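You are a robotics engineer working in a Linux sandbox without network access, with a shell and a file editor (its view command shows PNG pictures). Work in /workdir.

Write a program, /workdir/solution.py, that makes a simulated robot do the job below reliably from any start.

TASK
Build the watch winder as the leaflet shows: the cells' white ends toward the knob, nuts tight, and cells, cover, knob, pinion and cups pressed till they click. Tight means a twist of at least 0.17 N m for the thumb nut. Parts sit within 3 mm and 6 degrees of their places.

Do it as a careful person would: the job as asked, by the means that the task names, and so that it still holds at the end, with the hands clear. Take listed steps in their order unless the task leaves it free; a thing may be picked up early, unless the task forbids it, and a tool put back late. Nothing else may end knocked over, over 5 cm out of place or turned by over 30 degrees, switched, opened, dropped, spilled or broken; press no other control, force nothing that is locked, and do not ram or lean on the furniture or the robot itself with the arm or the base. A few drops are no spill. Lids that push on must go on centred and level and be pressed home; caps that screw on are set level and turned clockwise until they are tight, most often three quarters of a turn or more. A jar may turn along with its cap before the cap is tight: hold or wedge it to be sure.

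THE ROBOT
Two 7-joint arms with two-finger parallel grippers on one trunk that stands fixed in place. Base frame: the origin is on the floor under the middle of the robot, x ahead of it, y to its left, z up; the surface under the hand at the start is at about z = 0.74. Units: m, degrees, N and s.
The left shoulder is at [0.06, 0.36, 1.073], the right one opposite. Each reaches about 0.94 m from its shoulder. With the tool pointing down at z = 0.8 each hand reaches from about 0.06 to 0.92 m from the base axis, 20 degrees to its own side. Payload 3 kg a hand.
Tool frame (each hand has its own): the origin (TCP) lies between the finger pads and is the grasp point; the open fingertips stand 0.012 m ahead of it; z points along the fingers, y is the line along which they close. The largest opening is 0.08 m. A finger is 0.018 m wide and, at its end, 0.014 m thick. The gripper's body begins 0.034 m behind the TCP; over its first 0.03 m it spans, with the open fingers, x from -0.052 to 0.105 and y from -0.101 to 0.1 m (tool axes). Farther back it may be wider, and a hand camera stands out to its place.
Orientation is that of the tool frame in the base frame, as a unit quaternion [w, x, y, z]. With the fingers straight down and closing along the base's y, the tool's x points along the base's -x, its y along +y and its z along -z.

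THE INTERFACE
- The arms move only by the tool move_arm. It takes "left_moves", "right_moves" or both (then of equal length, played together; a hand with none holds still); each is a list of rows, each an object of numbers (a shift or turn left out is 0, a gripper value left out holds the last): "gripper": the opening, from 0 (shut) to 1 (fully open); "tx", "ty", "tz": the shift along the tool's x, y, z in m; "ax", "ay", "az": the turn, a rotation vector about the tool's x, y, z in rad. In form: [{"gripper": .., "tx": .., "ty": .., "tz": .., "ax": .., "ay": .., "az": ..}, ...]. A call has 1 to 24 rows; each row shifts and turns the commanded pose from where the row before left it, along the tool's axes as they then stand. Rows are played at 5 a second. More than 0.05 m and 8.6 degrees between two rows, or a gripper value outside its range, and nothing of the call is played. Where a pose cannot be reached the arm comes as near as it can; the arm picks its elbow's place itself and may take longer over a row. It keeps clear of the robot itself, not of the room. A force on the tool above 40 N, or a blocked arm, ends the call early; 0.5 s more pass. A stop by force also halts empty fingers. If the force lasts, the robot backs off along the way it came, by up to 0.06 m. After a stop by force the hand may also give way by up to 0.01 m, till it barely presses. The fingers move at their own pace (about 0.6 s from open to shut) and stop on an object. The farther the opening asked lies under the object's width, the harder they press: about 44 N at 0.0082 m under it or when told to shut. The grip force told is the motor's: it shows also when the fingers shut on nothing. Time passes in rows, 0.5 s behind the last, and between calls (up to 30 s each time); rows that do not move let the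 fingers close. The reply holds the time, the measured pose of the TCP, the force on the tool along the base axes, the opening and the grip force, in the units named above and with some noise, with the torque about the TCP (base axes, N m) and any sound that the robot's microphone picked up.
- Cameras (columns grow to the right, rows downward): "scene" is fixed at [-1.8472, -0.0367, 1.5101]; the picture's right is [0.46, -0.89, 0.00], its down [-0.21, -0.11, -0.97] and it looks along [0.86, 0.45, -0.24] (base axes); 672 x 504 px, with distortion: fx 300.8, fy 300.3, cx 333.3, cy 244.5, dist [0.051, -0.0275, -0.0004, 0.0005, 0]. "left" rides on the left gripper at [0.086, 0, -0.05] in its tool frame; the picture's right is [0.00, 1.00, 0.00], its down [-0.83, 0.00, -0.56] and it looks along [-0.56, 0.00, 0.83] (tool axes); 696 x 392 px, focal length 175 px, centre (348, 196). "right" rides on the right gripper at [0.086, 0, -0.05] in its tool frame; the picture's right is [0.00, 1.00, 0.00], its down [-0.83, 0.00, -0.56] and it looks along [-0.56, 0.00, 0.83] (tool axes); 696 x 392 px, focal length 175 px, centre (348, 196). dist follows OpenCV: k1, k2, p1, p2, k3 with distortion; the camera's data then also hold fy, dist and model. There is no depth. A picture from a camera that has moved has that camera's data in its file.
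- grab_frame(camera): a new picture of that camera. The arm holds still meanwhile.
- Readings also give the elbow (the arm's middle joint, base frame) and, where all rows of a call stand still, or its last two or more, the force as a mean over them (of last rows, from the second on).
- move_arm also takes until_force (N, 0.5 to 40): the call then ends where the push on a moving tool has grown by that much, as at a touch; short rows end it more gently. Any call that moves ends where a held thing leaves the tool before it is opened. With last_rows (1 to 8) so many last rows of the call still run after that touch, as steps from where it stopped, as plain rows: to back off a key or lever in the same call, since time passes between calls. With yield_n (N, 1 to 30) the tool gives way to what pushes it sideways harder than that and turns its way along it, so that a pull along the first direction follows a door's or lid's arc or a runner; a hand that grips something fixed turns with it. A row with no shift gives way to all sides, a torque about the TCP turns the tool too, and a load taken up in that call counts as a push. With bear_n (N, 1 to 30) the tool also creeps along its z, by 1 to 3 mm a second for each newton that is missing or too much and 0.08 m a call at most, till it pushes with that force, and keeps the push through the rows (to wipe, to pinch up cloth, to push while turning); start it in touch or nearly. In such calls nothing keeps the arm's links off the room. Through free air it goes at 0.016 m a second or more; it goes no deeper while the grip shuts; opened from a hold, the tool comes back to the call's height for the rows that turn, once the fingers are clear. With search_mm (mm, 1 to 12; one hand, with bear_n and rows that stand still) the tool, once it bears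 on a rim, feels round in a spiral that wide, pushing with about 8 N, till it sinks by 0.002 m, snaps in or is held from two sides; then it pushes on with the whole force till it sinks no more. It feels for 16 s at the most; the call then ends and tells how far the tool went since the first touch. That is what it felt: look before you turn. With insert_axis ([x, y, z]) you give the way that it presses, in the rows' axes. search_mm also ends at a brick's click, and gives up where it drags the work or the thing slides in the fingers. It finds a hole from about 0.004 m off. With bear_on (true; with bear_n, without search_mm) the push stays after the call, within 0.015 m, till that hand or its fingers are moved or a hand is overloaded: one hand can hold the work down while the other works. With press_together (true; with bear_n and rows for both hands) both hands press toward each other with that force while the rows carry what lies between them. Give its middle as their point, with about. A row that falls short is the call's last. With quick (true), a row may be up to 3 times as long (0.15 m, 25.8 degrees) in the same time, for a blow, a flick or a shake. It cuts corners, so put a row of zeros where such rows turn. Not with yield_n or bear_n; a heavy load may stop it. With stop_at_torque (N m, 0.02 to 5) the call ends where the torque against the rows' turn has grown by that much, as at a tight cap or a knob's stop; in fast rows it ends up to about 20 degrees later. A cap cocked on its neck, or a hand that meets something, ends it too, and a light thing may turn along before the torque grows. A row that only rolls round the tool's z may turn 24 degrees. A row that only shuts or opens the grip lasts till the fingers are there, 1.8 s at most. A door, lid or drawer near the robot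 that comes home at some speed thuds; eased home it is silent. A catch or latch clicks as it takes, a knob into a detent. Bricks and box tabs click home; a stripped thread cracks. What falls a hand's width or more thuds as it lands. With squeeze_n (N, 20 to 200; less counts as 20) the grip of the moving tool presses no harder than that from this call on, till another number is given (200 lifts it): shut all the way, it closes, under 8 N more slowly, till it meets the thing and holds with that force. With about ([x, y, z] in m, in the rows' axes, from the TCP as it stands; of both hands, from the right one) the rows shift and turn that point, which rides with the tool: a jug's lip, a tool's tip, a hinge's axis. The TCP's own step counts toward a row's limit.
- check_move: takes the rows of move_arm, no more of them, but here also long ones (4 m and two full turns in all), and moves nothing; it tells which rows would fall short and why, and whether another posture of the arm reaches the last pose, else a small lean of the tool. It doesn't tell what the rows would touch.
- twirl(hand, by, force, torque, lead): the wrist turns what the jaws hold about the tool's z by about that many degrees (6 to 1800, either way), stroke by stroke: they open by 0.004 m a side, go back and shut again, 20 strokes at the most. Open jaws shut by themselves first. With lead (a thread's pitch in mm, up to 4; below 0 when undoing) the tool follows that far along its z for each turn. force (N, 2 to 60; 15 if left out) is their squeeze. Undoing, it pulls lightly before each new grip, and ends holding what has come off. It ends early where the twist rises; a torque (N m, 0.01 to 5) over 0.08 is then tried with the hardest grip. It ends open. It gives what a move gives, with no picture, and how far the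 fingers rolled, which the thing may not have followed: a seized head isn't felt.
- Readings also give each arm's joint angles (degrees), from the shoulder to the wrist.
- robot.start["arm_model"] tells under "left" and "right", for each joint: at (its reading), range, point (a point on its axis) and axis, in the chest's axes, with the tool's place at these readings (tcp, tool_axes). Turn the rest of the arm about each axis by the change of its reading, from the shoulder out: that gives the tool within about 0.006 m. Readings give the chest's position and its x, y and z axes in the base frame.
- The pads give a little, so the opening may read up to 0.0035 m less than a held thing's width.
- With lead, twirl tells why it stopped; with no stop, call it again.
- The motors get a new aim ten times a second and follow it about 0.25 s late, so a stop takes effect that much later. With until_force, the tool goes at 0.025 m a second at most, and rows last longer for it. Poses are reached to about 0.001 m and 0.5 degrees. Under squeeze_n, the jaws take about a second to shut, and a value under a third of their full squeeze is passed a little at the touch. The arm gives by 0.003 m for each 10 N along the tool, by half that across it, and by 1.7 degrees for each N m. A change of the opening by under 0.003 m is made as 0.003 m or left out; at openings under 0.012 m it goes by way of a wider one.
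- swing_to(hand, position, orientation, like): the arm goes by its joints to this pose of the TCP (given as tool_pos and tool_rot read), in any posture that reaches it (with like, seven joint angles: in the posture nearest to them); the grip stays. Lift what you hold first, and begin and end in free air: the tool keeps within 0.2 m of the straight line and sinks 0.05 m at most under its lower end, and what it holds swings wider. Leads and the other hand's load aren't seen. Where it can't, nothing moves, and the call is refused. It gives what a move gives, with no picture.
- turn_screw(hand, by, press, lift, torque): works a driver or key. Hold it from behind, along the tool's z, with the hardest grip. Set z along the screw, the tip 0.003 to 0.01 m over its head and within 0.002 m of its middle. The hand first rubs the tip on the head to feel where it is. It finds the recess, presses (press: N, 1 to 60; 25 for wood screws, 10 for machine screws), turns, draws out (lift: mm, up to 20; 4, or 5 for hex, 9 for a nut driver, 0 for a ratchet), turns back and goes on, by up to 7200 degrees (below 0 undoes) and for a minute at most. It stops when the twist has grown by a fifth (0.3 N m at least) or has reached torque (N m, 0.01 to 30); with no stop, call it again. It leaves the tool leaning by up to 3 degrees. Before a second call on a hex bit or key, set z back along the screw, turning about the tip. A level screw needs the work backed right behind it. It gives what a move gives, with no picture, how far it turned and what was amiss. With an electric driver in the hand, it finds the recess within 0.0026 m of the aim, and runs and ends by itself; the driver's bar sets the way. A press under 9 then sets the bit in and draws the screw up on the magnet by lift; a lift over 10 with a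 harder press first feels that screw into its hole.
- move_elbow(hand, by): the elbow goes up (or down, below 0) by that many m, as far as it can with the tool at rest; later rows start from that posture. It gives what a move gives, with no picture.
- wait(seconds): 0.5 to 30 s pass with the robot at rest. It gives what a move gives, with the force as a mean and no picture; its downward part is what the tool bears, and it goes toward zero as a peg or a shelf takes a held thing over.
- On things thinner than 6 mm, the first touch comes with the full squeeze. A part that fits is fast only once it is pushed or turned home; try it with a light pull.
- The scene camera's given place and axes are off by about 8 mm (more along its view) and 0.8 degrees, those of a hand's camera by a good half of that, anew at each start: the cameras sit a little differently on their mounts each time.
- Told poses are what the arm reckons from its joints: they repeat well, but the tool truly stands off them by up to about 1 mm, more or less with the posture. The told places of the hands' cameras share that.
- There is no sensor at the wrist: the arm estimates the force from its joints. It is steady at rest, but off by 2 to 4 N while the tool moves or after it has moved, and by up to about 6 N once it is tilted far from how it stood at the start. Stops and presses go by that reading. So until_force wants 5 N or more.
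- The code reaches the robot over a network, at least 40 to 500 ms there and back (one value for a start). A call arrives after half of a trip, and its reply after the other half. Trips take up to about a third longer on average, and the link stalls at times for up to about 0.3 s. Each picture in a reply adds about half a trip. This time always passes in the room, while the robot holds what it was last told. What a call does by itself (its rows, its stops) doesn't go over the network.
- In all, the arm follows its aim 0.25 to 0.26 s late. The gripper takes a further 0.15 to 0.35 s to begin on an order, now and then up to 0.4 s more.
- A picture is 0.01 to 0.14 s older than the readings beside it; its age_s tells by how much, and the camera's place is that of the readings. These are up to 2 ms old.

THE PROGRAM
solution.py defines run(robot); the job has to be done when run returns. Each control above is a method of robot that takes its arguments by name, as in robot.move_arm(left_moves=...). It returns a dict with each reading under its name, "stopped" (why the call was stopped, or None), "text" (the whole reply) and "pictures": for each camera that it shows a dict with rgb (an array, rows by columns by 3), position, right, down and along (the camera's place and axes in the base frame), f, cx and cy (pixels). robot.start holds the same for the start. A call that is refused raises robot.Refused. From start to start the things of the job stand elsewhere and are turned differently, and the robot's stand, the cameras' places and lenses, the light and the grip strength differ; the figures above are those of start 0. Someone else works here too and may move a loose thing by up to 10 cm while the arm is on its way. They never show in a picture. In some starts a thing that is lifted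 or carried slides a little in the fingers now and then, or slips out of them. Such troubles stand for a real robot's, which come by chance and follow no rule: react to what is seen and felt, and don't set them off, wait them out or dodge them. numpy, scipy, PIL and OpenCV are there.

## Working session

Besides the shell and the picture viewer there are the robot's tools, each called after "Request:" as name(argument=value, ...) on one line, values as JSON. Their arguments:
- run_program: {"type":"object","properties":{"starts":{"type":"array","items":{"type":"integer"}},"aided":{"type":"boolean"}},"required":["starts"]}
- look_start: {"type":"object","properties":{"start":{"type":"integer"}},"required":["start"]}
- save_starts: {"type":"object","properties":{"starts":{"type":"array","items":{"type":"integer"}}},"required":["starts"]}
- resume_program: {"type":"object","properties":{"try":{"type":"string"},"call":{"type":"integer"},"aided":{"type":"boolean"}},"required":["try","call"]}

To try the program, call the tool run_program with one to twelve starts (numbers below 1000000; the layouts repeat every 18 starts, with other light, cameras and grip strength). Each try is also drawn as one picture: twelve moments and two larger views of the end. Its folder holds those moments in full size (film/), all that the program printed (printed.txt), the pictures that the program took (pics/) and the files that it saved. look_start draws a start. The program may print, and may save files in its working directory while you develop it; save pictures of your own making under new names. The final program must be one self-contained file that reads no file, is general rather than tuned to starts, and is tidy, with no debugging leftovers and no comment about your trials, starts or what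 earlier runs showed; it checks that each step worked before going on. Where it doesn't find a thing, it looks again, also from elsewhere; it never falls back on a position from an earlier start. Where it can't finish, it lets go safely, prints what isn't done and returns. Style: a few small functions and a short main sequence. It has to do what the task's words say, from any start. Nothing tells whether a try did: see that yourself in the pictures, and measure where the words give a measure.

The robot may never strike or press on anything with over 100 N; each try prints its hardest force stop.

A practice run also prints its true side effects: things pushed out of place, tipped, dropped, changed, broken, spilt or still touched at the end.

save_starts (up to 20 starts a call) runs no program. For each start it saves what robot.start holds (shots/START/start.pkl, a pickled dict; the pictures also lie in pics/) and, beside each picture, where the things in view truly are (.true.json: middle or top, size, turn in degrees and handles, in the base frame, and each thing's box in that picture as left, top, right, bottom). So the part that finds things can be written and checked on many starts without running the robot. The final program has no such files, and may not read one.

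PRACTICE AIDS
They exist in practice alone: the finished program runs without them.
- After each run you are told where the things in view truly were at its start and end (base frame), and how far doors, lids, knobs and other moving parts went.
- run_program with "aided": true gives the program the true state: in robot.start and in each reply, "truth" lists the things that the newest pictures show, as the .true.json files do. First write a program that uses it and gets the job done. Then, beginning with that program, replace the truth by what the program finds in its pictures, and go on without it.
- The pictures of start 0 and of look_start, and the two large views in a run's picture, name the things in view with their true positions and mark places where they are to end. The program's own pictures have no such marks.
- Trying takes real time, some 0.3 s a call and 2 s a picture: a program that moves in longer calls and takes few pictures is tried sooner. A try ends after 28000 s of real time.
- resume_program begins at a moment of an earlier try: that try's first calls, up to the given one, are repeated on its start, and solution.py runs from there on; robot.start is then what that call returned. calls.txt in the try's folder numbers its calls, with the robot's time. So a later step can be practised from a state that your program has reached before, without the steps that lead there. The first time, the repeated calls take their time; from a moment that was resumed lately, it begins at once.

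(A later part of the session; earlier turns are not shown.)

```bash
cd /workdir && cat src/a_* src/b_*
```

```text
"""Builds the watch winder in the order of its leaflet, guided by the hand cameras, force and sound."""
import itertools
from dataclasses import dataclass
from functools import lru_cache

import cv2
import numpy as np
from scipy.ndimage import gaussian_filter1d, median_filter
from scipy.spatial import cKDTree
from scipy.spatial.transform import Rotation
from scipy.stats import siegelslopes

MM = 0.001
TABLE = 0.74
DOWN = np.diag([-1.0, 1.0, -1.0])


class Trouble(Exception):
    """A step did not work."""


# ---------------------------------------------------------------- poses and solids

def pose(position=(0, 0, 0), yaw=0.0, turn=None):
    """A 4 x 4 pose from a position and a yaw in degrees, or a rotation matrix."""
    result = np.eye(4)
    result[:3, :3] = Rotation.from_euler("z", yaw, degrees=True).as_matrix() if turn is None else turn
    result[:3, 3] = position
    return result


def carry(frame, points):
    return np.asarray(points) @ frame[:3, :3].T + frame[:3, 3]


def yaw_of(frame):
    return np.degrees(np.arctan2(frame[1, 0] - frame[0, 1], frame[0, 0] + frame[1, 1]))


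def raised(frame, height):
    return pose((0, 0, height)) @ frame


def apart(first, second):
    """The level distance between two poses."""
    return np.linalg.norm((first - second)[:2, 3])


def wrap(angle, period=360):
    return (angle + period / 2) % period - period / 2


def unit(vectors):
    return vectors / np.maximum(np.linalg.norm(vectors, axis=-1, keepdims=True), 1e-12)


class Solid:
    """A convex solid between two rings of corners (mm), with points along its edges.

    `edges` says which of them a camera can make out: l(ow ring), h(igh ring), s(ides).
    """

    def __init__(self, low, high, edges="lhs"):
        low, high = np.array(low, float) * MM, np.array(high, float) * MM
        self.corners = np.vstack([low, high])
        along = np.roll(low, -1, 0) - low
        top = unit(np.cross(along[0], along[1]))
        sides = unit(np.cross(along, high - low))
        self.normals = np.vstack([sides, -top, top])
        self.offsets = (self.normals * np.vstack([low, low[0], high[0]])).sum(1)
        rows = []
        for i in range(len(low)):
            lines = {"l": (low[i - 1], low[i], -top, True), "h": (high[i - 1], high[i], top, True),
                     "s": (low[i], high[i], sides[i], len(low) < 8)}
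            for start, end, face, sharp in (lines[key] for key in edges):
                count = int(np.clip(np.linalg.norm(end - start) / (2 * MM), 1, 60))
                rows += [[*(start + (end - start) * (k + 0.5) / count), *unit(end - start), *sides[i - 1], *face, sharp]
                         for k in range(count)]
        self.edges = np.array(rows).reshape(-1, 13)
        lines = zip([*low, *high, *low], [*np.roll(low, 1, 0), *np.roll(high, 1, 0), *high])
        self.cloud = np.vstack([np.linspace(a, b, int(np.linalg.norm(b - a) / (10 * MM)) + 1, False) for a, b in lines])

    def holds(self, points, margin):
        return (points @ self.normals.T < self.offsets + margin).all(-1)

    def hides(self, points, eye):
        """Whether the lines from the points to the eye pass through the solid."""
        gap = self.offsets - 0.15 * MM - points @ self.normals.T
        rate = (eye - points) @ self.normals.T
        reach = gap / np.where(abs(rate) < 1e-12, 1e-12, rate)
        enter = np.where(rate < 0, reach, 0).max(1)
        leave = np.where(rate >= 0, reach, 1).min(1)
        return enter < leave


def box(length, width, z0, z1, x=0, y=0, edges="lhs"):
    ring = [(x + a * length / 2, y + b * width / 2) for a, b in ((1, -1), (1, 1), (-1, 1), (-1, -1))]
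    return Solid([(*c, z0) for c in ring], [(*c, z1) for c in ring], edges)


def circle(diameter):
    angles = np.linspace(0, 2 * np.pi, 40 if diameter > 20 else 24, endpoint=False)
    return np.stack([np.cos(angles), np.sin(angles)], 1) * diameter / 2


def disc(diameter, z0, z1, x=0, y=0, edges="lhs"):
    ring = circle(diameter) + (x, y)
    return Solid([(*c, z0) for c in ring], [(*c, z1) for c in ring], edges)


def mark(diameter, z, x=0, y=0):
    """The rim of a hole or dial in a top face."""
    return disc(diameter, z - 0.01, z, x, y, "h")


def rod(diameter, x0, x1):
    """A cylinder that lies along x."""
    ring = circle(diameter) + (0, diameter / 2)
    return Solid([(x0, *c) for c in ring], [(x1, *c) for c in ring])


# ---------------------------------------------------------------- the things of the job

@dataclass(eq=False)
class Kind:
    """A shape, its colours from above, the turn after which it repeats (0: round) and the TCP's height in a grasp."""

    name: str
    solids: list
    patches: list = ()
    period: int = 0
    grip: float = 0
    shiny: bool = False
    tilt: float = 0

    def __post_init__(self):
        self.upright, self.postures = self, [self]
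        self.edges = np.vstack([solid.edges for solid in self.solids])
        self.corners = np.vstack([solid.corners for solid in self.solids])
        self.cloud = np.vstack([solid.cloud for solid in self.solids])
        self.size = np.linalg.norm(self.corners, axis=1).max()
        self.height = self.corners[:, 2].max()
        self.round = bool(self.patches) and len(self.patches[0][1].corners) > 8

    def width(self, axis):
        """The width that fingers meet when they close along the axis."""
        return np.ptp(np.vstack([s.corners for s in self.solids if s.corners[:, 2].max() > (self.grip - 12) * MM]) @ axis)


@dataclass(eq=False)
class Thing:
    kind: Kind
    pose: np.ndarray

    @property
    def place(self):
        return self.pose[:3, 3]

    def hides(self, points, eye):
        inverse = np.linalg.inv(self.pose)
        points, eye = carry(inverse, points), carry(inverse, eye)
        hidden = np.zeros(len(points), bool)
        if (np.linalg.norm(np.cross(unit(eye - points), eye), axis=1) < self.kind.size).any():
            for solid in self.kind.solids:
                hidden |= solid.hides(points, eye)
        return hidden

    def touches(self, other, margin):
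        if np.linalg.norm(self.place - other.place) > self.kind.size + other.kind.size + margin:
            return False
        for outer, inner in ((self, other), (other, self)):
            points = carry(np.linalg.inv(outer.pose) @ inner.pose, inner.kind.cloud)
            points = points[np.linalg.norm(points, axis=1) < outer.kind.size + margin]
            if len(points) and any(solid.holds(points, margin).any() for solid in outer.kind.solids):
                return True
        return False


@lru_cache
def hand_shape(opening):
    """The gripper in the tool's frame, at an opening in whole mm."""
    solids = [HOUSING.solids[0]]
    for side in (1, -1):
        rings = [[(x * wide, side * opening / 2 + (side + y) * thick / 2, z) for x, y in ((1, -1), (1, 1), (-1, 1), (-1, -1))]
                 for wide, thick, z in ((13, 30, -34), (10, 15, 13))]
        solids.append(Solid(*rings, edges=""))
    return Kind("hand", solids)


def add_toppled(kind, *tilts, yaw=0):
    """Adds the ways in which a kind lies after tipping about x, each with its origin under its widest part."""
    for tilt in tilts:
        turn = pose(turn=Rotation.from_euler("zx", (yaw, tilt), degrees=True).as_matrix())
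        waist = carry(turn, (0, 0, kind.solids[0].corners[-1, 2] - 2 * MM))
        turn[:3, 3] = 0, -waist[1], -carry(turn, kind.corners)[:, 2].min()
        solids = [Solid(*np.split(carry(turn, solid.corners) / MM, 2)) for solid in kind.solids]
        corners = carry(turn, kind.corners) / MM
        (length, width, height), middle = np.ptp(corners, axis=0), corners.mean(0)[1]
        patch = disc(length, 0, height / 2) if tilt == 180 else box(length, width, 0, height / 2, 0, middle)
        lying = Kind(kind.name, solids, [(kind.patches[0][0], patch)], 360 * (tilt < 180), max(13, (waist[2] + turn[2, 3]) / MM), kind.shiny, tilt)
        lying.upright = kind
        kind.postures.append(lying)


def mirrored(make):
    return [make(side) for side in (1, -1)]


# Colours beside the table's, as logarithms: red over green, green over blue, lightness.
DARK, BLACK, STEEL, CREAM = (0.15, 0.1, -0.9), (0.1, 0.1, -1.2), (0.14, 0.11, 0.15), (0.17, 0.18, 0.3)
GOLD, BROWN, WOOD, WINE = (0.35, 0.82, -0.15), (0.48, 0.34, -0.53), (0.4, 0.48, -0.1), (0.68, 0.04, -0.86)
RED, GREEN, BLUE = (0.95, 0.27, -0.3), (-0.38, 0.4, -0.36), (0.0, -0.15, -0.25)

CAMERA_PROFILE = (-53, -100), (-53, -46), (-43, -33), (72, -33), (104, -55), (107, -100)
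HOUSING = Kind("gripper and camera", [box(70, 210, -100, -33, edges=""),
                                      Solid(*[[(x, y, z) for x, z in CAMERA_PROFILE] for y in (-27, 27)], edges="")])
BASE = Kind("base", [box(223.9, 110, 3.7, 21.7),
                     *mirrored(lambda s: disc(6, 22, 70, 98 * s, 20, "")),
                     *mirrored(lambda s: disc(14, 22, 36, 52 * s, 20, "")),
                     *mirrored(lambda s: disc(6, 36, 58, 52 * s, 20, "")),
                     *mirrored(lambda s: disc(6, 22, 45, 17.5 * s, 20, "")),
                     *mirrored(lambda s: box(4, 21, 22, 36, 57 * s, -38, "")),
                     box(6, 21, 22, 36, 0, -38, ""), box(110, 21, 22, 24, 0, -38, ""), disc(6, 22, 32, 86, -38, "")],
            [(DARK, box(224, 110, 0, 22)), ((0.1, 0.1, -0.2), box(116, 21, 0, 22, 0, -38))], 360, 24)
FITTINGS = Kind("fittings of the base", [*mirrored(lambda s: mark(14, 36, 52 * s, 20)), box(21, 25, 21.6, 21.7, 0, 20, "h"),
                                         *mirrored(lambda s: box(4, 21, 22, 36, 57 * s, -38, "h")), box(118, 21, 22, 24, 0, -38, "h")])
CELL = Kind("cell", [rod(13.7, -24.5, 12.5), rod(13.7, 12.5, 24.3)],
            [(GREEN, box(49, 14, 0, 8)), (CREAM, box(12, 14, 0, 8, 18.5))], 360, 13)
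COVER = Kind("cover", [box(124.8, 28.3, 0, 20.3)], [(BROWN, box(125, 28, 0, 20))], 180, 20)
KNOB = Kind("knob", [disc(24, 0, 14, edges="lh"), disc(21.5, 14, 16, edges="h")], [(STEEL, disc(23, 0, 16))], 0, 18, shiny=True)
MOTOR = Kind("motor", [box(20, 24, 0, 23, edges=""), box(20, 24, 23, 25, edges="h"), disc(3, 25, 38, edges="")],
             [(RED, box(20, 24, 0, 25))], 180, 30)
PINION = Kind("pinion", [disc(16.4, 0, 8), disc(12, 8, 14, edges="hs"), mark(3, 14)], [(RED, disc(16, 0, 10))], 0, 13.5)
SMALL_GEAR = Kind("small gear", [disc(20, 0, 5), disc(12, 5, 13, edges="hs"), mark(4, 13)],
                  [(CREAM, disc(18, 0, 9)), ((0.15, 0.15, -0.2), disc(4, 0, 9))], 0, 18)
LARGE_GEAR = Kind("large gear", [disc(48.6, 0, 5), disc(15.3, 5, 23, edges="s"), disc(9.6, 23, 32, edges="hs")],
                  [(GOLD, disc(48, 0, 5))], 0, 22)
SPACER = Kind("spacer", [disc(16, 0, 29), mark(7.7, 29)], [(STEEL, disc(16, 0, 29)), (BLACK, disc(7.7, 0, 29))], 0, 27)
BRIDGE = Kind("bridge", [box(215.8, 31.7, 0, 6), box(60.4, 18.4, 5.99, 6, edges="h"),
                         *mirrored(lambda s: mark(7.4, 6, 98 * s)), *mirrored(lambda s: mark(17.7, 6, 52 * s))],
              [(GOLD, box(216, 32, 0, 20)), (BROWN, box(60, 18, 0, 20))], 180, 10)
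NUT = Kind("thumb nut", [disc(23.8, 4, 13), disc(12, 0, 4, edges=""), mark(6.2, 13)],
           [(GOLD, disc(24, 0, 13)), (DARK, disc(6, 0, 13))], 0, 14)
CUP = Kind("cup", [disc(57.8, 2, 27), mark(53, 27)], [(WINE, disc(58, 0, 20))], 0, 24)
WATCH = [disc(51.7, 0, 23, edges="ls"), disc(46, 23, 25, edges="h"), disc(38, 26, 37, edges="h"), mark(34.4, 37)]
GOLD_WATCH = Kind("gold watch", WATCH, [((0.2, 0.35, 0.05), disc(50, 0, 33)), (CREAM, disc(33, 0, 33))], 360, 30)
SILVER_WATCH = Kind("silver watch", WATCH, [((0.17, 0.18, 0), disc(50, 0, 35)), (BLUE, disc(33, 0, 35))], 360, 30)
CELL_REST = Kind("cell rest", [box(132, 28, 0, 7.8), box(128, 26, 7.8, 15, edges="")], [(WOOD, box(132, 28, 0, 8))], 180)
BRIDGE_REST = Kind("bridge rest", [box(162, 50, 0, 5), *mirrored(lambda s: box(14, 58, 0, 14, 72 * s))])
LEAFLET = Kind("leaflet", [Solid([(193, -218, 0), (193, 218, 0), (0, 218, 0), (0, -218, 0)],
                                 [(97, -218, 265), (97, 218, 265), (96, 218, 265), (96, -218, 265)])])
WATCHES = (GOLD_WATCH, SILVER_WATCH)
for part, tilts in ((KNOB, (90, 180)), (MOTOR, (90,)), (PINION, (90, 110, 180)), (SMALL_GEAR, (90, 112, 180)), (LARGE_GEAR, (123,)),
                    (SPACER, (90,)), (NUT, (90, 180)), (CUP, (90, 180)), (GOLD_WATCH, (90,)), (SILVER_WATCH, (90,))):
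    add_toppled(part, *tilts)
add_toppled(MOTOR, 90, yaw=90)
PARTS = [BRIDGE, COVER, CUP, LARGE_GEAR, GOLD_WATCH, SILVER_WATCH, CELL, MOTOR, NUT, PINION, SPACER, SMALL_GEAR, KNOB]


@dataclass(eq=False)
class Seat:
    """A part's place on the base (mm) and, as heights over that place, where its guide begins and where it first bears."""

    kind: Kind
    place: tuple
    guide: float
    stop: float = 0
    click: float = 0  # where a fingertip presses it till it clicks

    def on(self, base):
        return base @ pose(np.array(self.place) * MM)


SEATS = [*mirrored(lambda s: Seat(CELL, (29 * s, -38, 25), 10, 5.5, 14)),
         Seat(KNOB, (86, -38, 22), 10, 1.3, 16), Seat(COVER, (0, -38, 22), 15, 1.3, 21),
         Seat(MOTOR, (0, 20, 8), 14), Seat(PINION, (0, 20, 35), 11, 1.3, 14),
         *mirrored(lambda s: Seat(SMALL_GEAR, (17.5 * s, 20, 36), 9.5)),
         *mirrored(lambda s: Seat(LARGE_GEAR, (52 * s, 20, 36), 22.5)),
         *mirrored(lambda s: Seat(SPACER, (98 * s, 20, 22), 47.5)),
         Seat(BRIDGE, (0, 20, 51), 19),
         *mirrored(lambda s: Seat(NUT, (98 * s, 20, 57), 13, 6)),
         *mirrored(lambda s: Seat(CUP, (52 * s, 20, 59), 9, 1.3, 12)),
         Seat(GOLD_WATCH, (-52, 20, 71), 15), Seat(SILVER_WATCH, (52, 20, 71), 15)]
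```

```bash
cd /workdir && cat src/c_*
```

```text
# ---------------------------------------------------------------- measuring by edges

class View:
    """A picture of a hand camera, with the hand as it stood."""

    def __init__(self, picture, arm):
        axes = np.stack([picture[key] for key in ("right", "down", "along")], 1)
        self.told = pose(picture["position"], turn=Rotation.from_matrix(axes).as_matrix())
        self.lens = np.array([[picture["f"], 0, picture["cx"] - 0.5], [0, picture["f"], picture["cy"] - 0.5], [0, 0, 1]])
        self.image = picture["rgb"]
        self.arm, self.tool = arm, arm.tool
        self.hand = Thing(hand_shape(round(arm.opening / MM)), arm.tool)

    @property
    def camera(self):
        return self.told @ self.arm.mount

    def project(self, points):
        local = carry(np.linalg.inv(self.camera), points) @ self.lens.T
        return local[..., :2] / np.maximum(local[..., 2:], 1e-6)

    def frames(self, pixels, margin=4):
        return ((pixels > margin) & (pixels < np.array(self.image.shape[1::-1]) - 1 - margin)).all(-1)


def sample(image, pixels):
    pixels = np.clip(pixels, -9, 9999).astype(np.float32)
    return np.float32(cv2.remap(image, pixels[..., 0], pixels[..., 1], cv2.INTER_LINEAR, borderMode=cv2.BORDER_REPLICATE))


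def outline(thing, view, blockers):
    """The edge points of a thing that the view shows, their pixels and the edges' normals there."""
    eye = view.camera[:3, 3]
    edges = thing.kind.edges
    sight = carry(np.linalg.inv(thing.pose), eye) - edges[:, :3]
    first, second = (sight * edges[:, 6:9]).sum(1) > 0, (sight * edges[:, 9:12]).sum(1) > 0
    edges = edges[(first ^ second) | (first & second & (edges[:, 12] > 0))]
    points, along = carry(thing.pose, edges[:, :3]), edges[:, 3:6] @ thing.pose[:3, :3].T
    seen = view.frames(view.project(points))
    for other in {thing, view.hand, *blockers}:
        seen[seen] = ~other.hides(points[seen], eye)
    pixels = view.project(points[seen])
    normals = unit(view.project(points[seen] + along[seen] * 1e-4) - pixels) @ np.array([[0, -1], [1, 0]])
    return points[seen], pixels, normals


def edge_offsets(view, pixels, normals, reach):
    """How far along each normal the picture's nearest strong edge lies, and how clear it is."""
    steps = np.arange(-reach - 1, reach + 1.01, 0.25)
    lines = pixels[:, None] + normals[:, None] * steps[:, None]
    profile = sum(sample(view.image, lines + side * normals[:, None, ::-1] * (1, -1)) for side in (-0.8, 0, 0.8)) / 3
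    slope = cv2.GaussianBlur(np.linalg.norm(profile[:, 6:] - profile[:, :-6], axis=2), (7, 1), 1.5)
    before, here, after, steps = slope[:, :-2], slope[:, 1:-1], slope[:, 2:], steps[4:-4]
    peaks = here * (here >= before) * (here > after)
    best = np.arange(len(pixels)), (peaks * np.exp(-0.5 * (steps / reach) ** 2)).argmax(1)
    shift = (before - after)[best] / np.minimum(2 * (before - 2 * here + after)[best], -1e-6)
    return steps[best[1]] + 0.25 * np.clip(shift, -1, 1), np.clip((peaks[best] - 5) / 20, 0, 1)


def twist(step):
    return pose(step[:3], turn=Rotation.from_rotvec(step[3:]).as_matrix())


def edge_equations(thing, view, blockers, reach):
    """Per edge point: its offset, its clarity and how a twist of the thing or the camera moves it."""
    points, pixels, normals = outline(thing, view, blockers)
    if len(points) == 0:
        return np.zeros((0, 14))
    local = carry(np.linalg.inv(view.camera), points)
    lean = (normals * local[:, :2]).sum(1) / local[:, 2]
    by_camera = np.column_stack([normals, -lean]) * view.lens[0, 0] / local[:, 2:]
    by_thing = by_camera @ view.camera[:3, :3].T @ thing.pose[:3, :3]
    own = carry(np.linalg.inv(thing.pose), points)
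    return np.column_stack([*edge_offsets(view, pixels, normals, reach), by_thing, np.cross(own, by_thing),
                            -by_camera, -np.cross(local, by_camera)])


def refine(things, views, play, blockers=(), reaches=(3, 2, 1.5), mount_play=(0, 0, 0, 0, 0, 0)):
    """Fits the things' poses, and on request the camera's mount, to the edges in the views.

    The plays are the expected errors in mm and degrees. Returns the share of edges that agree.
    """
    scale = np.tile(np.repeat([MM, np.pi / 180], 3), len(things) + 1) * np.concatenate([play] * len(things) + [mount_play])
    moved, agreement = np.zeros(len(scale)), 0.0
    for reach in reaches:
        blocks = [np.vstack([edge_equations(thing, view, blockers, reach) for view in views]) for thing in things]
        offsets, clarity = np.vstack(blocks)[:, :2].T
        if len(offsets) < 10:
            return 0.0
        rows = np.vstack([np.hstack([np.kron(np.eye(len(things))[i], block[:, 2:8]), block[:, 8:]])
                          for i, block in enumerate(blocks)]) * scale
        step = np.zeros(len(scale))
        for width in reach * np.array([0.6, 0.4, 0.3, 0.25, 0.25, 0.25]):
            weights = clarity / (1 + ((rows @ step - offsets) / width) ** 2)
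            step = np.linalg.solve(rows.T @ (rows * weights[:, None]) + np.eye(len(scale)), rows.T @ (weights * offsets) - moved)
        moved += step
        *shifts, mount_shift = (step * scale).reshape(-1, 6)
        for thing, shift in zip(things, shifts):
            thing.pose = thing.pose @ twist(shift)
        views[0].arm.mount = views[0].arm.mount @ twist(mount_shift)
        agreement = np.mean(clarity * (abs(rows @ step - offsets) < 0.8))
    return agreement


def measure(thing, views, blockers=(), reaches=(4, 2, 1.5)):
    """Fits the place of a thing that stands level at a known height; a long one could slip along its edges, so from several starts."""
    start, best = thing.pose, -1.0
    for offset in [(0, 0)] + [(7, 0), (-7, 0), (0, 6), (0, -6), (14, 0), (-14, 0)] * (not thing.kind.round):
        trial = Thing(thing.kind, start @ pose(np.array([*offset, 0]) * MM))
        agreement = refine([trial], views, (3, 3, 0, 0, 0, 0 if thing.kind.round else 4), blockers, reaches)
        if agreement > best + 0.05:
            thing.pose, best = trial.pose, agreement
        if best > 0.85:
            break
    return best


# ---------------------------------------------------------------- finding by colour

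class Chart:
    """Views laid over each other as if seen from straight above, in colours relative to the table's."""

    def __init__(self, views, table=None, screens=(), low=(0.24, -0.72), high=(1.2, 0.64)):
        self.views, self.low, self.high = views, np.array(low), np.array(high)
        self.layers = [weighted_colours(view, table, screens) for view in views]

    def colours(self, height, grid):
        plane = np.array([[grid, 0, self.low[0]], [0, grid, self.low[1]], [0, 0, TABLE + height], [0, 0, 1]])
        total = sum(cv2.warpPerspective(layer, view.lens @ np.linalg.inv(view.camera)[:3] @ plane,
                                        np.int32((self.high - self.low) / grid), flags=cv2.INTER_LINEAR | cv2.WARP_INVERSE_MAP)
                    for view, layer in zip(self.views, self.layers))
        return total[..., :3] / (total[..., 3:] + 1e-12), total[..., 3] > 0

    def table(self, grid=3 * MM):
        """The outline of the table top, and the leaflet: it stands where the bare top ends nearest."""
        colours, seen = self.colours(0, grid)
        bare = cv2.morphologyEx(np.uint8(seen & (np.linalg.norm(colours[..., :2], axis=2) < 0.14)), cv2.MORPH_OPEN, np.ones((5, 5)))
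        rim = max(cv2.findContours(bare, cv2.RETR_EXTERNAL, cv2.CHAIN_APPROX_NONE)[0], key=cv2.contourArea)[:, 0]
        bulky = cv2.morphologyEx(1 - bare, cv2.MORPH_OPEN, np.ones((55, 55)))
        bulky[:, :int((0.55 - self.low[0]) / grid)] = 0
        across = np.arange(rim[:, 1].min() + 20, rim[:, 1].max() - 20)
        ends = np.column_stack([(bare * (bulky.cumsum(1) == 0)).cumsum(1).argmax(1)[across], across]) * grid + self.low
        rows = int(0.42 / grid)
        foot = ends[np.convolve(ends[:, 0], np.ones(rows), "valid").argmin():][:rows]
        slope, offset = siegelslopes(foot[:, 0], foot[:, 1])
        middle = foot[:, 1].mean()
        leaflet = Thing(LEAFLET, pose((offset + slope * middle, middle, TABLE), -np.degrees(np.arctan(slope))))
        corners = cv2.boxPoints(cv2.minAreaRect(rim)) * grid + self.low
        return Solid(*[np.insert(corners, 2, z, 1) / MM for z in (0, 2)], edges=""), leaflet

    def matches(self, kind, claimed, count):
        """The best places for a kind on the table outside the claimed things, as scores and things."""
        grid = 1.5 * MM if kind.round else np.clip(kind.size / 20, 3 * MM, 5 * MM)
        height = kind.patches[0][1].corners[-1, 2]
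        stress = np.float32([1, 1, 0.1 if kind.shiny else 0.5])
        colours = self.colours(height, grid)[0] * stress
        planes, energy = cv2.split(colours), (colours ** 2).sum(2)
        best, turn = np.zeros((2, *energy.shape), np.float32)
        for yaw in np.arange(0, 1 if kind.round else kind.period, np.degrees(2 * grid / kind.size)):
            paint, mask = template(kind, yaw, grid)
            paint = paint * stress
            overlap = sum(cv2.filter2D(plane, -1, paint[..., c]) for c, plane in enumerate(planes))
            score = 2 * overlap / ((paint ** 2).sum() + cv2.filter2D(energy, -1, mask))
            turn[score > best], best = yaw, np.maximum(best, score)
        for _ in range(count):
            for thing in claimed:
                hull = cv2.convexHull(np.int32((carry(thing.pose, thing.kind.corners)[:, :2] - self.low) / grid))
                cv2.polylines(cv2.fillConvexPoly(best, hull, 0), [hull], True, 0, int(np.ptp(kind.corners[:, 1]) * 0.8 / grid))
            row, column = np.unravel_index(best.argmax(), best.shape)
            place = *(self.low + grid * np.array([column, row])), TABLE + max(0, height - kind.height)
            claimed = [Thing(kind, pose(place, turn[row, column]))]
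            yield best[row, column], claimed[0]

    def find(self, kind, claimed, count, least=0.25):
        """Up to so many things of a kind that match by their colours and by their edges."""
        rated = []
        for score, thing in list(self.matches(kind, claimed, count + 4)):
            views = sorted(self.views, key=lambda view: np.linalg.norm(view.camera[:3, 3] - thing.place)
                           - view.frames(view.project(thing.place), 20))
            views = [view for view in views[:2] if view.arm is views[0].arm]
            rated.append((score * measure(thing, views, reaches=(5, 3, 2, 1.5)), thing))
        return [thing for rating, thing in sorted(rated, key=lambda pair: -pair[0])[:count] if rating > least]


def weighted_colours(view, table, screens):
    """A view's colours times their weights, and the weights: highest straight under the camera."""
    eye = view.camera[:3, 3]
    pixels = np.indices(view.image.shape[:2])[::-1].transpose(1, 2, 0)
    rays = unit(np.insert(pixels, 2, 1, 2) @ (view.camera[:3, :3] @ np.linalg.inv(view.lens)).T)
    weight = np.float32(np.clip(-rays[..., 2], 0, 1) ** 10 / (eye[2] - TABLE) ** 2)
    if table:
        weight *= table.holds(eye + rays * (TABLE - eye[2]) / np.minimum(rays[..., 2:], -0.01), -12 * MM)
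    for thing in (view.hand, *screens):
        for solid in thing.kind.solids:
            points = carry(thing.pose, solid.cloud)
            points = points[(points - eye) @ view.camera[:3, 2] > 0.01]
            if len(points):
                cv2.fillConvexPoly(weight, cv2.convexHull(np.int32(view.project(points))), 0)
    spots = view.project(list(itertools.product(np.arange(0.5, 0.85, 0.01), np.arange(-0.55, 0.5, 0.01), [TABLE])))
    spots = spots[np.argsort(-sample(weight, spots[None])[0] * view.frames(spots))[:1200]]
    colours = np.log(np.float32(view.image) + 8)
    colours -= np.median(sample(colours, spots[None])[0], 0)
    return np.dstack([colours @ np.float32([[1, 0, 1 / 3], [-1, 1, 1 / 3], [0, -1, 1 / 3]]) * weight[..., None], weight])


def template(kind, yaw, grid):
    """A kind's colours from above, and a mask of it with a narrow rim."""
    half = int(kind.size / grid) + 5
    paint = np.zeros((8 * half + 4, 8 * half + 4, 4), np.float32)
    for colour, solid in kind.patches:
        corners = carry(pose(yaw=yaw), solid.corners)[:, :2] / grid * 4 + 4 * half + 1.5
        cv2.fillConvexPoly(paint, cv2.convexHull(np.int32(corners * 16)), (*colour, 1), shift=4)
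    paint = cv2.resize(paint, None, fx=0.25, fy=0.25, interpolation=cv2.INTER_AREA)
    return paint[..., :3], np.float32(cv2.distanceTransform(np.uint8(paint[..., 3] < 0.5), cv2.DIST_L2, 3) <= 4)


def turn_to_front(base, views):
    """Turns the base end for end if its fittings are seen that way round."""
    nearest = sorted(views, key=lambda view: np.linalg.norm(view.camera[:3, 3] - base.place))[:3]
    base.pose = max((base.pose, base.pose @ pose(yaw=180)), key=lambda place: measure(Thing(FITTINGS, place), nearest, reaches=(1.5,)))


def turn_to_crown(watch, views):
    """Sets a watch's x toward its crown: the hands tell roughly where that is, the hour marks exactly."""
    angles, hands, marks = np.radians(np.arange(360)), 0, 0
    spokes = np.stack([np.cos(angles), np.sin(angles), 0 * angles], 1)
    for view in views:
        grey = sample(view.image, view.project(carry(watch.pose, np.arange(3, 16)[:, None, None] * MM * spokes + (0, 0, 37 * MM)))).sum(2)
        contrast = abs(grey - median_filter(grey, (1, 91), mode="wrap"))
        hands += np.roll(contrast[:10].mean(0), -33) + np.roll(contrast[:6].mean(0), -148)
        marks += contrast[10:].mean(0) @ np.exp(12j * angles)
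    rough = gaussian_filter1d(hands, 4, mode="wrap").argmax()
    watch.pose = watch.pose @ pose(yaw=rough + wrap(np.angle(marks, deg=True) / 12 - rough, 30))
```

```bash
cd /workdir && cat src/d_* src/e_*
```

```text
# ---------------------------------------------------------------- the arms

def hand_pose(position, yaw, lean=(0, 0, 0)):
    """The tool pointing down at a yaw, then leaned by a rotation vector in degrees."""
    return pose(position, turn=Rotation.from_rotvec(lean, degrees=True).as_matrix() @ pose(yaw=yaw)[:3, :3] @ DOWN)


def lean_of(tool):
    axis = np.cross([0, 0, -1], tool[:3, 2])
    return unit(axis) * np.degrees(np.arctan2(np.linalg.norm(axis), -tool[2, 2]))


def at_height(tool, height):
    return raised(tool, height - tool[2, 3])


class Arm:
    """An arm with its gripper, its camera and the grasp in which it holds something."""

    def __init__(self, robot, name, side):
        self.robot, self.name, self.side = robot, name, side
        self.shoulder = np.array([0.06, 0.36 * side, 1.073])
        self.parking = hand_pose((0.35, 0.55 * side, 1.05), 0)
        self.mount, self.grasp, self.clicked, self.stuck = np.eye(4), None, False, False
        self.read(robot.start)

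    def read(self, reply):
        w, x, y, z = reply[f"{self.name}_tool_rot"]
        self.tool = pose(reply[f"{self.name}_tool_pos"], turn=Rotation.from_quat([x, y, z, w]).as_matrix())
        self.opening, self.text = reply[f"{self.name}_grip_width"], reply.get("text", "")
        self.askew = abs(reply[f"{self.name}_joint angles"][2]) > 60 or abs(reply[f"{self.name}_joint angles"][4]) > 120
        self.clicked |= "snap" in self.text

    def call(self, control, **arguments):
        """Runs one of the robot's controls; tells whether nothing stopped the arm."""
        try:
            reply = control(**arguments)
        except self.robot.Refused as refusal:
            raise Trouble(f"the robot refused: {refusal}") from refusal
        self.read(reply)
        if self.grasp and "left the tool" in self.text:
            name, self.grasp = self.grasp.thing.kind.name, None
            raise Trouble(f"the {name} slipped out of the fingers")
        return not reply["stopped"]

    def easy_yaw(self, point):
        """The tool's yaw over a point with the last joint in the middle of its range."""
        return np.degrees(np.arctan2(point[1] - self.shoulder[1], point[0] - self.shoulder[0])) - 45 * self.side

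    def wrist_turn(self, tool):
        return wrap(yaw_of(tool[:3, :3] @ DOWN) - self.easy_yaw(tool[:3, 3]))

    def strain(self, tool):
        """How near a pose is to the limits of the wrist's turn and bend, the stretch and the way across the body; 1 is at them."""
        flange = tool[:3, 3] - 0.2104 * tool[:3, 2] - self.shoulder
        stretch = np.hypot(flange @ tool[:3, 2], np.linalg.norm(np.cross(flange, tool[:3, 2])) - 0.088)
        turn = abs(self.wrist_turn(tool)) + 0.5 * np.linalg.norm(lean_of(tool))
        inward = unit((self.shoulder - tool[:3, 3])[:2]) @ tool[:2, 2]
        return np.maximum([turn / 152, inward / 0.38, abs(stretch - 0.468) / 0.24, -self.side * tool[1, 3] / 0.26], 0)

    def path(self, start, target, step):
        """Poses on the straight way to the target, turning the way that the wrist allows."""
        ends = np.array([[*end[:3, 3], self.wrist_turn(end) + self.easy_yaw(end[:3, 3]), *lean_of(end)] for end in (start, target)])
        change = ends[1] - ends[0]
        count = int(max(np.linalg.norm(change[:3]) / step, np.linalg.norm(change[3:]) / 8)) + 1
        return [hand_pose(state[:3], state[3], state[4:]) for state in np.linspace(*ends, count + 1)]

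    def play(self, rows, **options):
        return self.call(self.robot.move_arm, **{f"{self.name}_moves": rows}, **options)

    def follow(self, stops, step=0.04, opening=None, **options):
        poses, rows = [self.tool], []
        for stop in stops:
            poses += self.path(poses[-1], stop, step)[1:]
        for before, after in zip(poses, poses[1:]):
            shift = np.linalg.inv(before) @ after
            values = [*shift[:3, 3], *Rotation.from_matrix(shift[:3, :3]).as_rotvec()]
            rows.append(dict(zip(("tx", "ty", "tz", "ax", "ay", "az"), map(float, values))))
        if opening is not None:
            rows[0]["gripper"] = opening / 0.08
        return all(self.play(rows[first:first + 24], **options) for first in range(0, len(rows), 24))

    def move(self, target, step=0.04, **options):
        return self.follow([target], step, **options)

    def is_at(self, target, slack):
        return abs(self.tool - target)[:3, 3].max() < slack and abs(self.tool - target).max() < 0.05

    def go(self, target, step=0.04):
        """A move through free air, which has to arrive."""
        if not (self.is_at(target, 3 * MM) or self.move(target, step) and self.is_at(target, 8 * MM)):
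            self.stuck = True
            raise Trouble(f"the {self.name} arm did not get where it was sent")

    def straighten(self):
        """Brings elbow and wrist back to their usual posture, at a place where the tool hardly has to swing for it."""
        ready, self.stuck = hand_pose(self.shoulder + (0.545, 0, 0), 0), False
        self.move(at_height(self.tool, max(self.tool[2, 3], TABLE + 0.2)))
        self.move(ready)
        self.call(self.robot.move_elbow, hand=self.name, by=0.3)
        self.call(self.robot.swing_to, hand=self.name, position=ready[:3, 3].tolist(), orientation=[0, 0, 1, 0], like=[0, 0, 0, 118, 0, 62, 0])

    def settle(self, target):
        """Corrects what the joints leave over at the target."""
        for _ in range(5):
            error = abs(self.tool - target)
            if (error[:3, 3] < (0.25 * MM, 0.25 * MM, 0.7 * MM)).all() and error.max() < 0.003 or not self.move(target):
                break

    def feel(self, goal, beyond=4 * MM):
        """Goes down toward the goal till something bears; returns the height that is left."""
        self.move(raised(goal, -beyond), step=2 * MM, until_force=6)
        return self.tool[2, 3] - goal[2, 3]

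    def bear(self, goal, force, rows, **options):
        """Pushes down with a force; returns the height that is left."""
        self.play([{}] * rows, bear_n=force, **options)
        return self.tool[2, 3] - goal[2, 3]

    def grip(self, opening):
        self.play([{"gripper": opening / 0.08}], squeeze_n=200)

    def lift(self, height=0.03):
        target = raised(self.tool, height)
        if not self.move(target, step=10 * MM):
            self.go(target, step=4 * MM)

    def let_go(self):
        self.grasp = None
        self.grip(min(self.opening + 7 * MM, 0.08))
        self.lift()

    def look(self):
        return View(self.robot.grab_frame(camera=self.name)["pictures"][self.name], self)


# ---------------------------------------------------------------- the bench and the ways over it

TRAVEL = TABLE + 0.15


class Bench:
    """The arms and what is known of the table and the things on it."""

    def __init__(self, robot):
        self.arms = [Arm(robot, "left", 1), Arm(robot, "right", -1)]
        self.table = self.leaflet = self.base = None
        self.rests, self.loose, self.done, self.surveys, self.doubtful = [], [], [], 0, False

    def seated(self):
        return [Thing(seat.kind, seat.on(self.base.pose)) for seat in self.done]

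    def things(self, but=None):
        return [thing for thing in (self.leaflet, self.base, *self.rests, *self.seated(), *self.loose) if thing and thing is not but]

    def allows(self, arm, tool, opening=0.08, but=None, limit=1.0, margin=3 * MM):
        """Whether the arm reaches the pose with its hand clear of the table and of all things but one."""
        hand = [Thing(kind, tool) for kind in (hand_shape(round(opening / MM)), HOUSING)]
        return (arm.strain(tool).max() < limit and carry(tool, HOUSING.corners)[:, 2].min() > TABLE + margin
                and not any(piece.touches(thing, margin) for piece in hand for thing in self.things(but)))

    def over(self, arm, tool):
        """The pose raised for crossing the table. A load goes low, so that it cannot fall far, and rises near the base."""
        if not arm.grasp:
            return at_height(tool, max(tool[2, 3], TRAVEL))
        points = carry(tool, np.vstack([carry(np.linalg.inv(arm.grasp.offset), arm.grasp.thing.kind.cloud), HOUSING.cloud]))
        top = max(thing.place[2] + thing.kind.height for thing in (self.base, *self.seated()))
        floor = np.interp(np.linalg.norm((points - self.base.place)[:, :2], axis=1) - BASE.size, (0, 0.06), (top + 0.012, TABLE + 0.05))
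        return raised(tool, max(0, (floor - points[:, 2]).max()))

    def travel(self, arm, target, opening=None):
        """Takes the hand up, across and down to the target, with the other arm out of the way."""
        for other in self.arms:
            if other is not arm and target is not arm.parking and apart(other.tool, other.parking) > 0.02:
                self.travel(other, other.parking)
        if arm.stuck or arm.askew and not arm.grasp:
            arm.straighten()
        arm.go(self.over(arm, arm.tool))
        for detour in ([], [pose((0.55 - tool[0, 3], 0, 0)) @ tool for tool in (arm.tool, target)]):
            stops = [at_height(arm.tool, TABLE) if arm.grasp else arm.tool, *detour, target]
            way = [self.over(arm, tool) for start, end in zip(stops, stops[1:]) for tool in arm.path(start, end, 0.04)[1:]]
            if all(self.allows(arm, tool, limit=1.03) for tool in way[:-1]):
                break
        if not arm.follow(way, 0.048, opening):
            raise Trouble(f"the {arm.name} arm met something on its way")
        arm.go(way[-1])
        arm.go(target)

    def park(self):
        for arm in self.arms:
            self.travel(arm, arm.parking)


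# ---------------------------------------------------------------- looking round

def look_from(bench, arm, tools):
    views = []
    for tool in tools:
        if bench.allows(arm, tool, margin=15 * MM):
            bench.travel(arm, tool, opening=0.08)
            views.append(arm.look())
    return views


def sweep(bench, arm, rows):
    """Views of the arm's half of the table, leaning back for its near edge; each survey takes them from other places."""
    shift = (0, 0.05, -0.04)[bench.surveys % 3]
    return look_from(bench, arm, [hand_pose((x, (y + shift) * arm.side, TABLE + 0.19), 0, (0, 15 * (x < 0.5), 0))
                                  for k, x in enumerate(rows) for y in (0.42, 0.14)[::(-1) ** k]])


def calibrate(bench, arm, marks):
    """Fits the camera's mount to views of large things from several sides."""
    outward = np.append((bench.base.place - arm.shoulder)[:2], 0)
    stretch, outward = min(np.linalg.norm(outward), 0.74), unit(outward)
    yaw, lean = arm.easy_yaw(bench.base.place) + 45 * arm.side, 25 * np.cross((0, 0, 1), outward)
    for back in np.arange(0, 0.3, 0.02):
        tools = [at_height(hand_pose(arm.shoulder + outward * (stretch - back - more), yaw + turn, lean * leaned), TRAVEL)
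                 for more, turn, leaned in ((0, -90, 0), (0, 0, 0), (0, 90, 0), (0.08, 0, 0), (0.05, 0, 1))]
        if all(bench.allows(arm, tool, margin=15 * MM) for tool in tools):
            break
    views = look_from(bench, arm, tools)
    for reaches in ((10, 6, 4), (6, 3, 2, 1.5)):
        agreement = refine(marks, views, (5, 5, 0, 0, 0, 3), marks, reaches, mount_play=(5, 5, 5, 1, 1, 1))
    if agreement < 0.4:
        arm.mount = np.eye(4)
        raise Trouble(f"the {arm.name} camera's pictures do not agree")


def locate_base(bench, views, load=()):
    """Measures the base anew, and searches the same views for it if it seems to have been moved; returns by how much."""
    blockers = [*bench.seated(), *bench.loose, *load]
    trials = [Thing(BASE, bench.base.pose)]
    ratings = [measure(trials[0], views, blockers)]
    if ratings[0] < 0.6:
        for found in Chart(views, bench.table, [bench.leaflet, *load]).find(BASE, [bench.leaflet], 1, least=0.08):
            trials.append(Thing(BASE, found.pose @ pose(yaw=180 * (found.pose[:3, 0] @ bench.base.pose[:3, 0] < 0))))
            ratings.append(measure(trials[1], views, load) - 0.05)
    if max(ratings) < 0.35:
        bench.doubtful = True
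        raise Trouble("the base is not where it was")
    before, bench.base.pose = bench.base.pose, trials[np.argmax(ratings)].pose
    return apart(before, bench.base.pose)


def take_stock(bench, views, kinds):
    """Finds the base, the rests and the parts that are still to be fitted, large things first."""
    chart = Chart(views, bench.table, [bench.leaflet])
    if bench.done:
        locate_base(bench, views)
    else:
        found = chart.find(BASE, [bench.leaflet], 1, least=0.08)
        if not found:
            raise Trouble("the base is not to be seen")
        bench.base = found[0]
        turn_to_front(bench.base, views)
    bench.loose, bench.rests = [], [rest for rest in bench.rests if rest.kind is BRIDGE_REST]
    bench.rests += chart.find(CELL_REST, [bench.leaflet, bench.base], 1)
    for kind in kinds:
        wanted = sum(seat.kind is kind for seat in SEATS[len(bench.done):])
        bench.loose += chart.find(kind, [thing for thing in bench.things() if thing.kind is not BRIDGE_REST], wanted)
    for bridge in (thing for thing in bench.loose if thing.kind is BRIDGE):
        bench.rests = [rest for rest in bench.rests if rest.kind is CELL_REST] + [Thing(BRIDGE_REST, at_height(bridge.pose, TABLE))]


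def survey(bench):
    """Looks over the whole table: the near half first, which tells where the leaflet stands."""
    bench.surveys += 1
    views = [view for arm in bench.arms for view in sweep(bench, arm, (0.4, 0.58))]
    if not bench.done:
        bench.table, bench.leaflet = Chart(views).table()
    views += [view for arm in bench.arms[::-1] for view in sweep(bench, arm, (0.71, 0.82))]
    untried = [arm for arm in bench.arms if np.allclose(arm.mount, np.eye(4))]
    if untried:
        take_stock(bench, views, (BRIDGE, COVER, CUP))
    for arm in untried:
        calibrate(bench, arm, [bench.base, *bench.loose])
    take_stock(bench, views, PARTS)
    bench.doubtful = False


def update_around(bench, view, place):
    """Follows the loose things near a place that are no longer where they were."""
    chart = None
    for thing in bench.loose:
        if np.linalg.norm(thing.place - place) < 0.14 and view.frames(view.project(thing.place), 10):
            others, trial = bench.things(but=thing), Thing(thing.kind, thing.pose)
            agreement = measure(trial, [view], others)
            if agreement < 0.5:
                chart = chart or Chart([view], bench.table, [bench.leaflet], place[:2] - 0.25, place[:2] + 0.25)
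                for found in chart.find(thing.kind, [other for other in others if other.kind is not BRIDGE_REST], 1):
                    if measure(found, [view], others) > agreement + 0.1:
                        trial, agreement = found, 1
            if agreement > 0.3:
                thing.pose = pose(trial.place, yaw_of(thing.pose if thing.kind.round else trial.pose))
```

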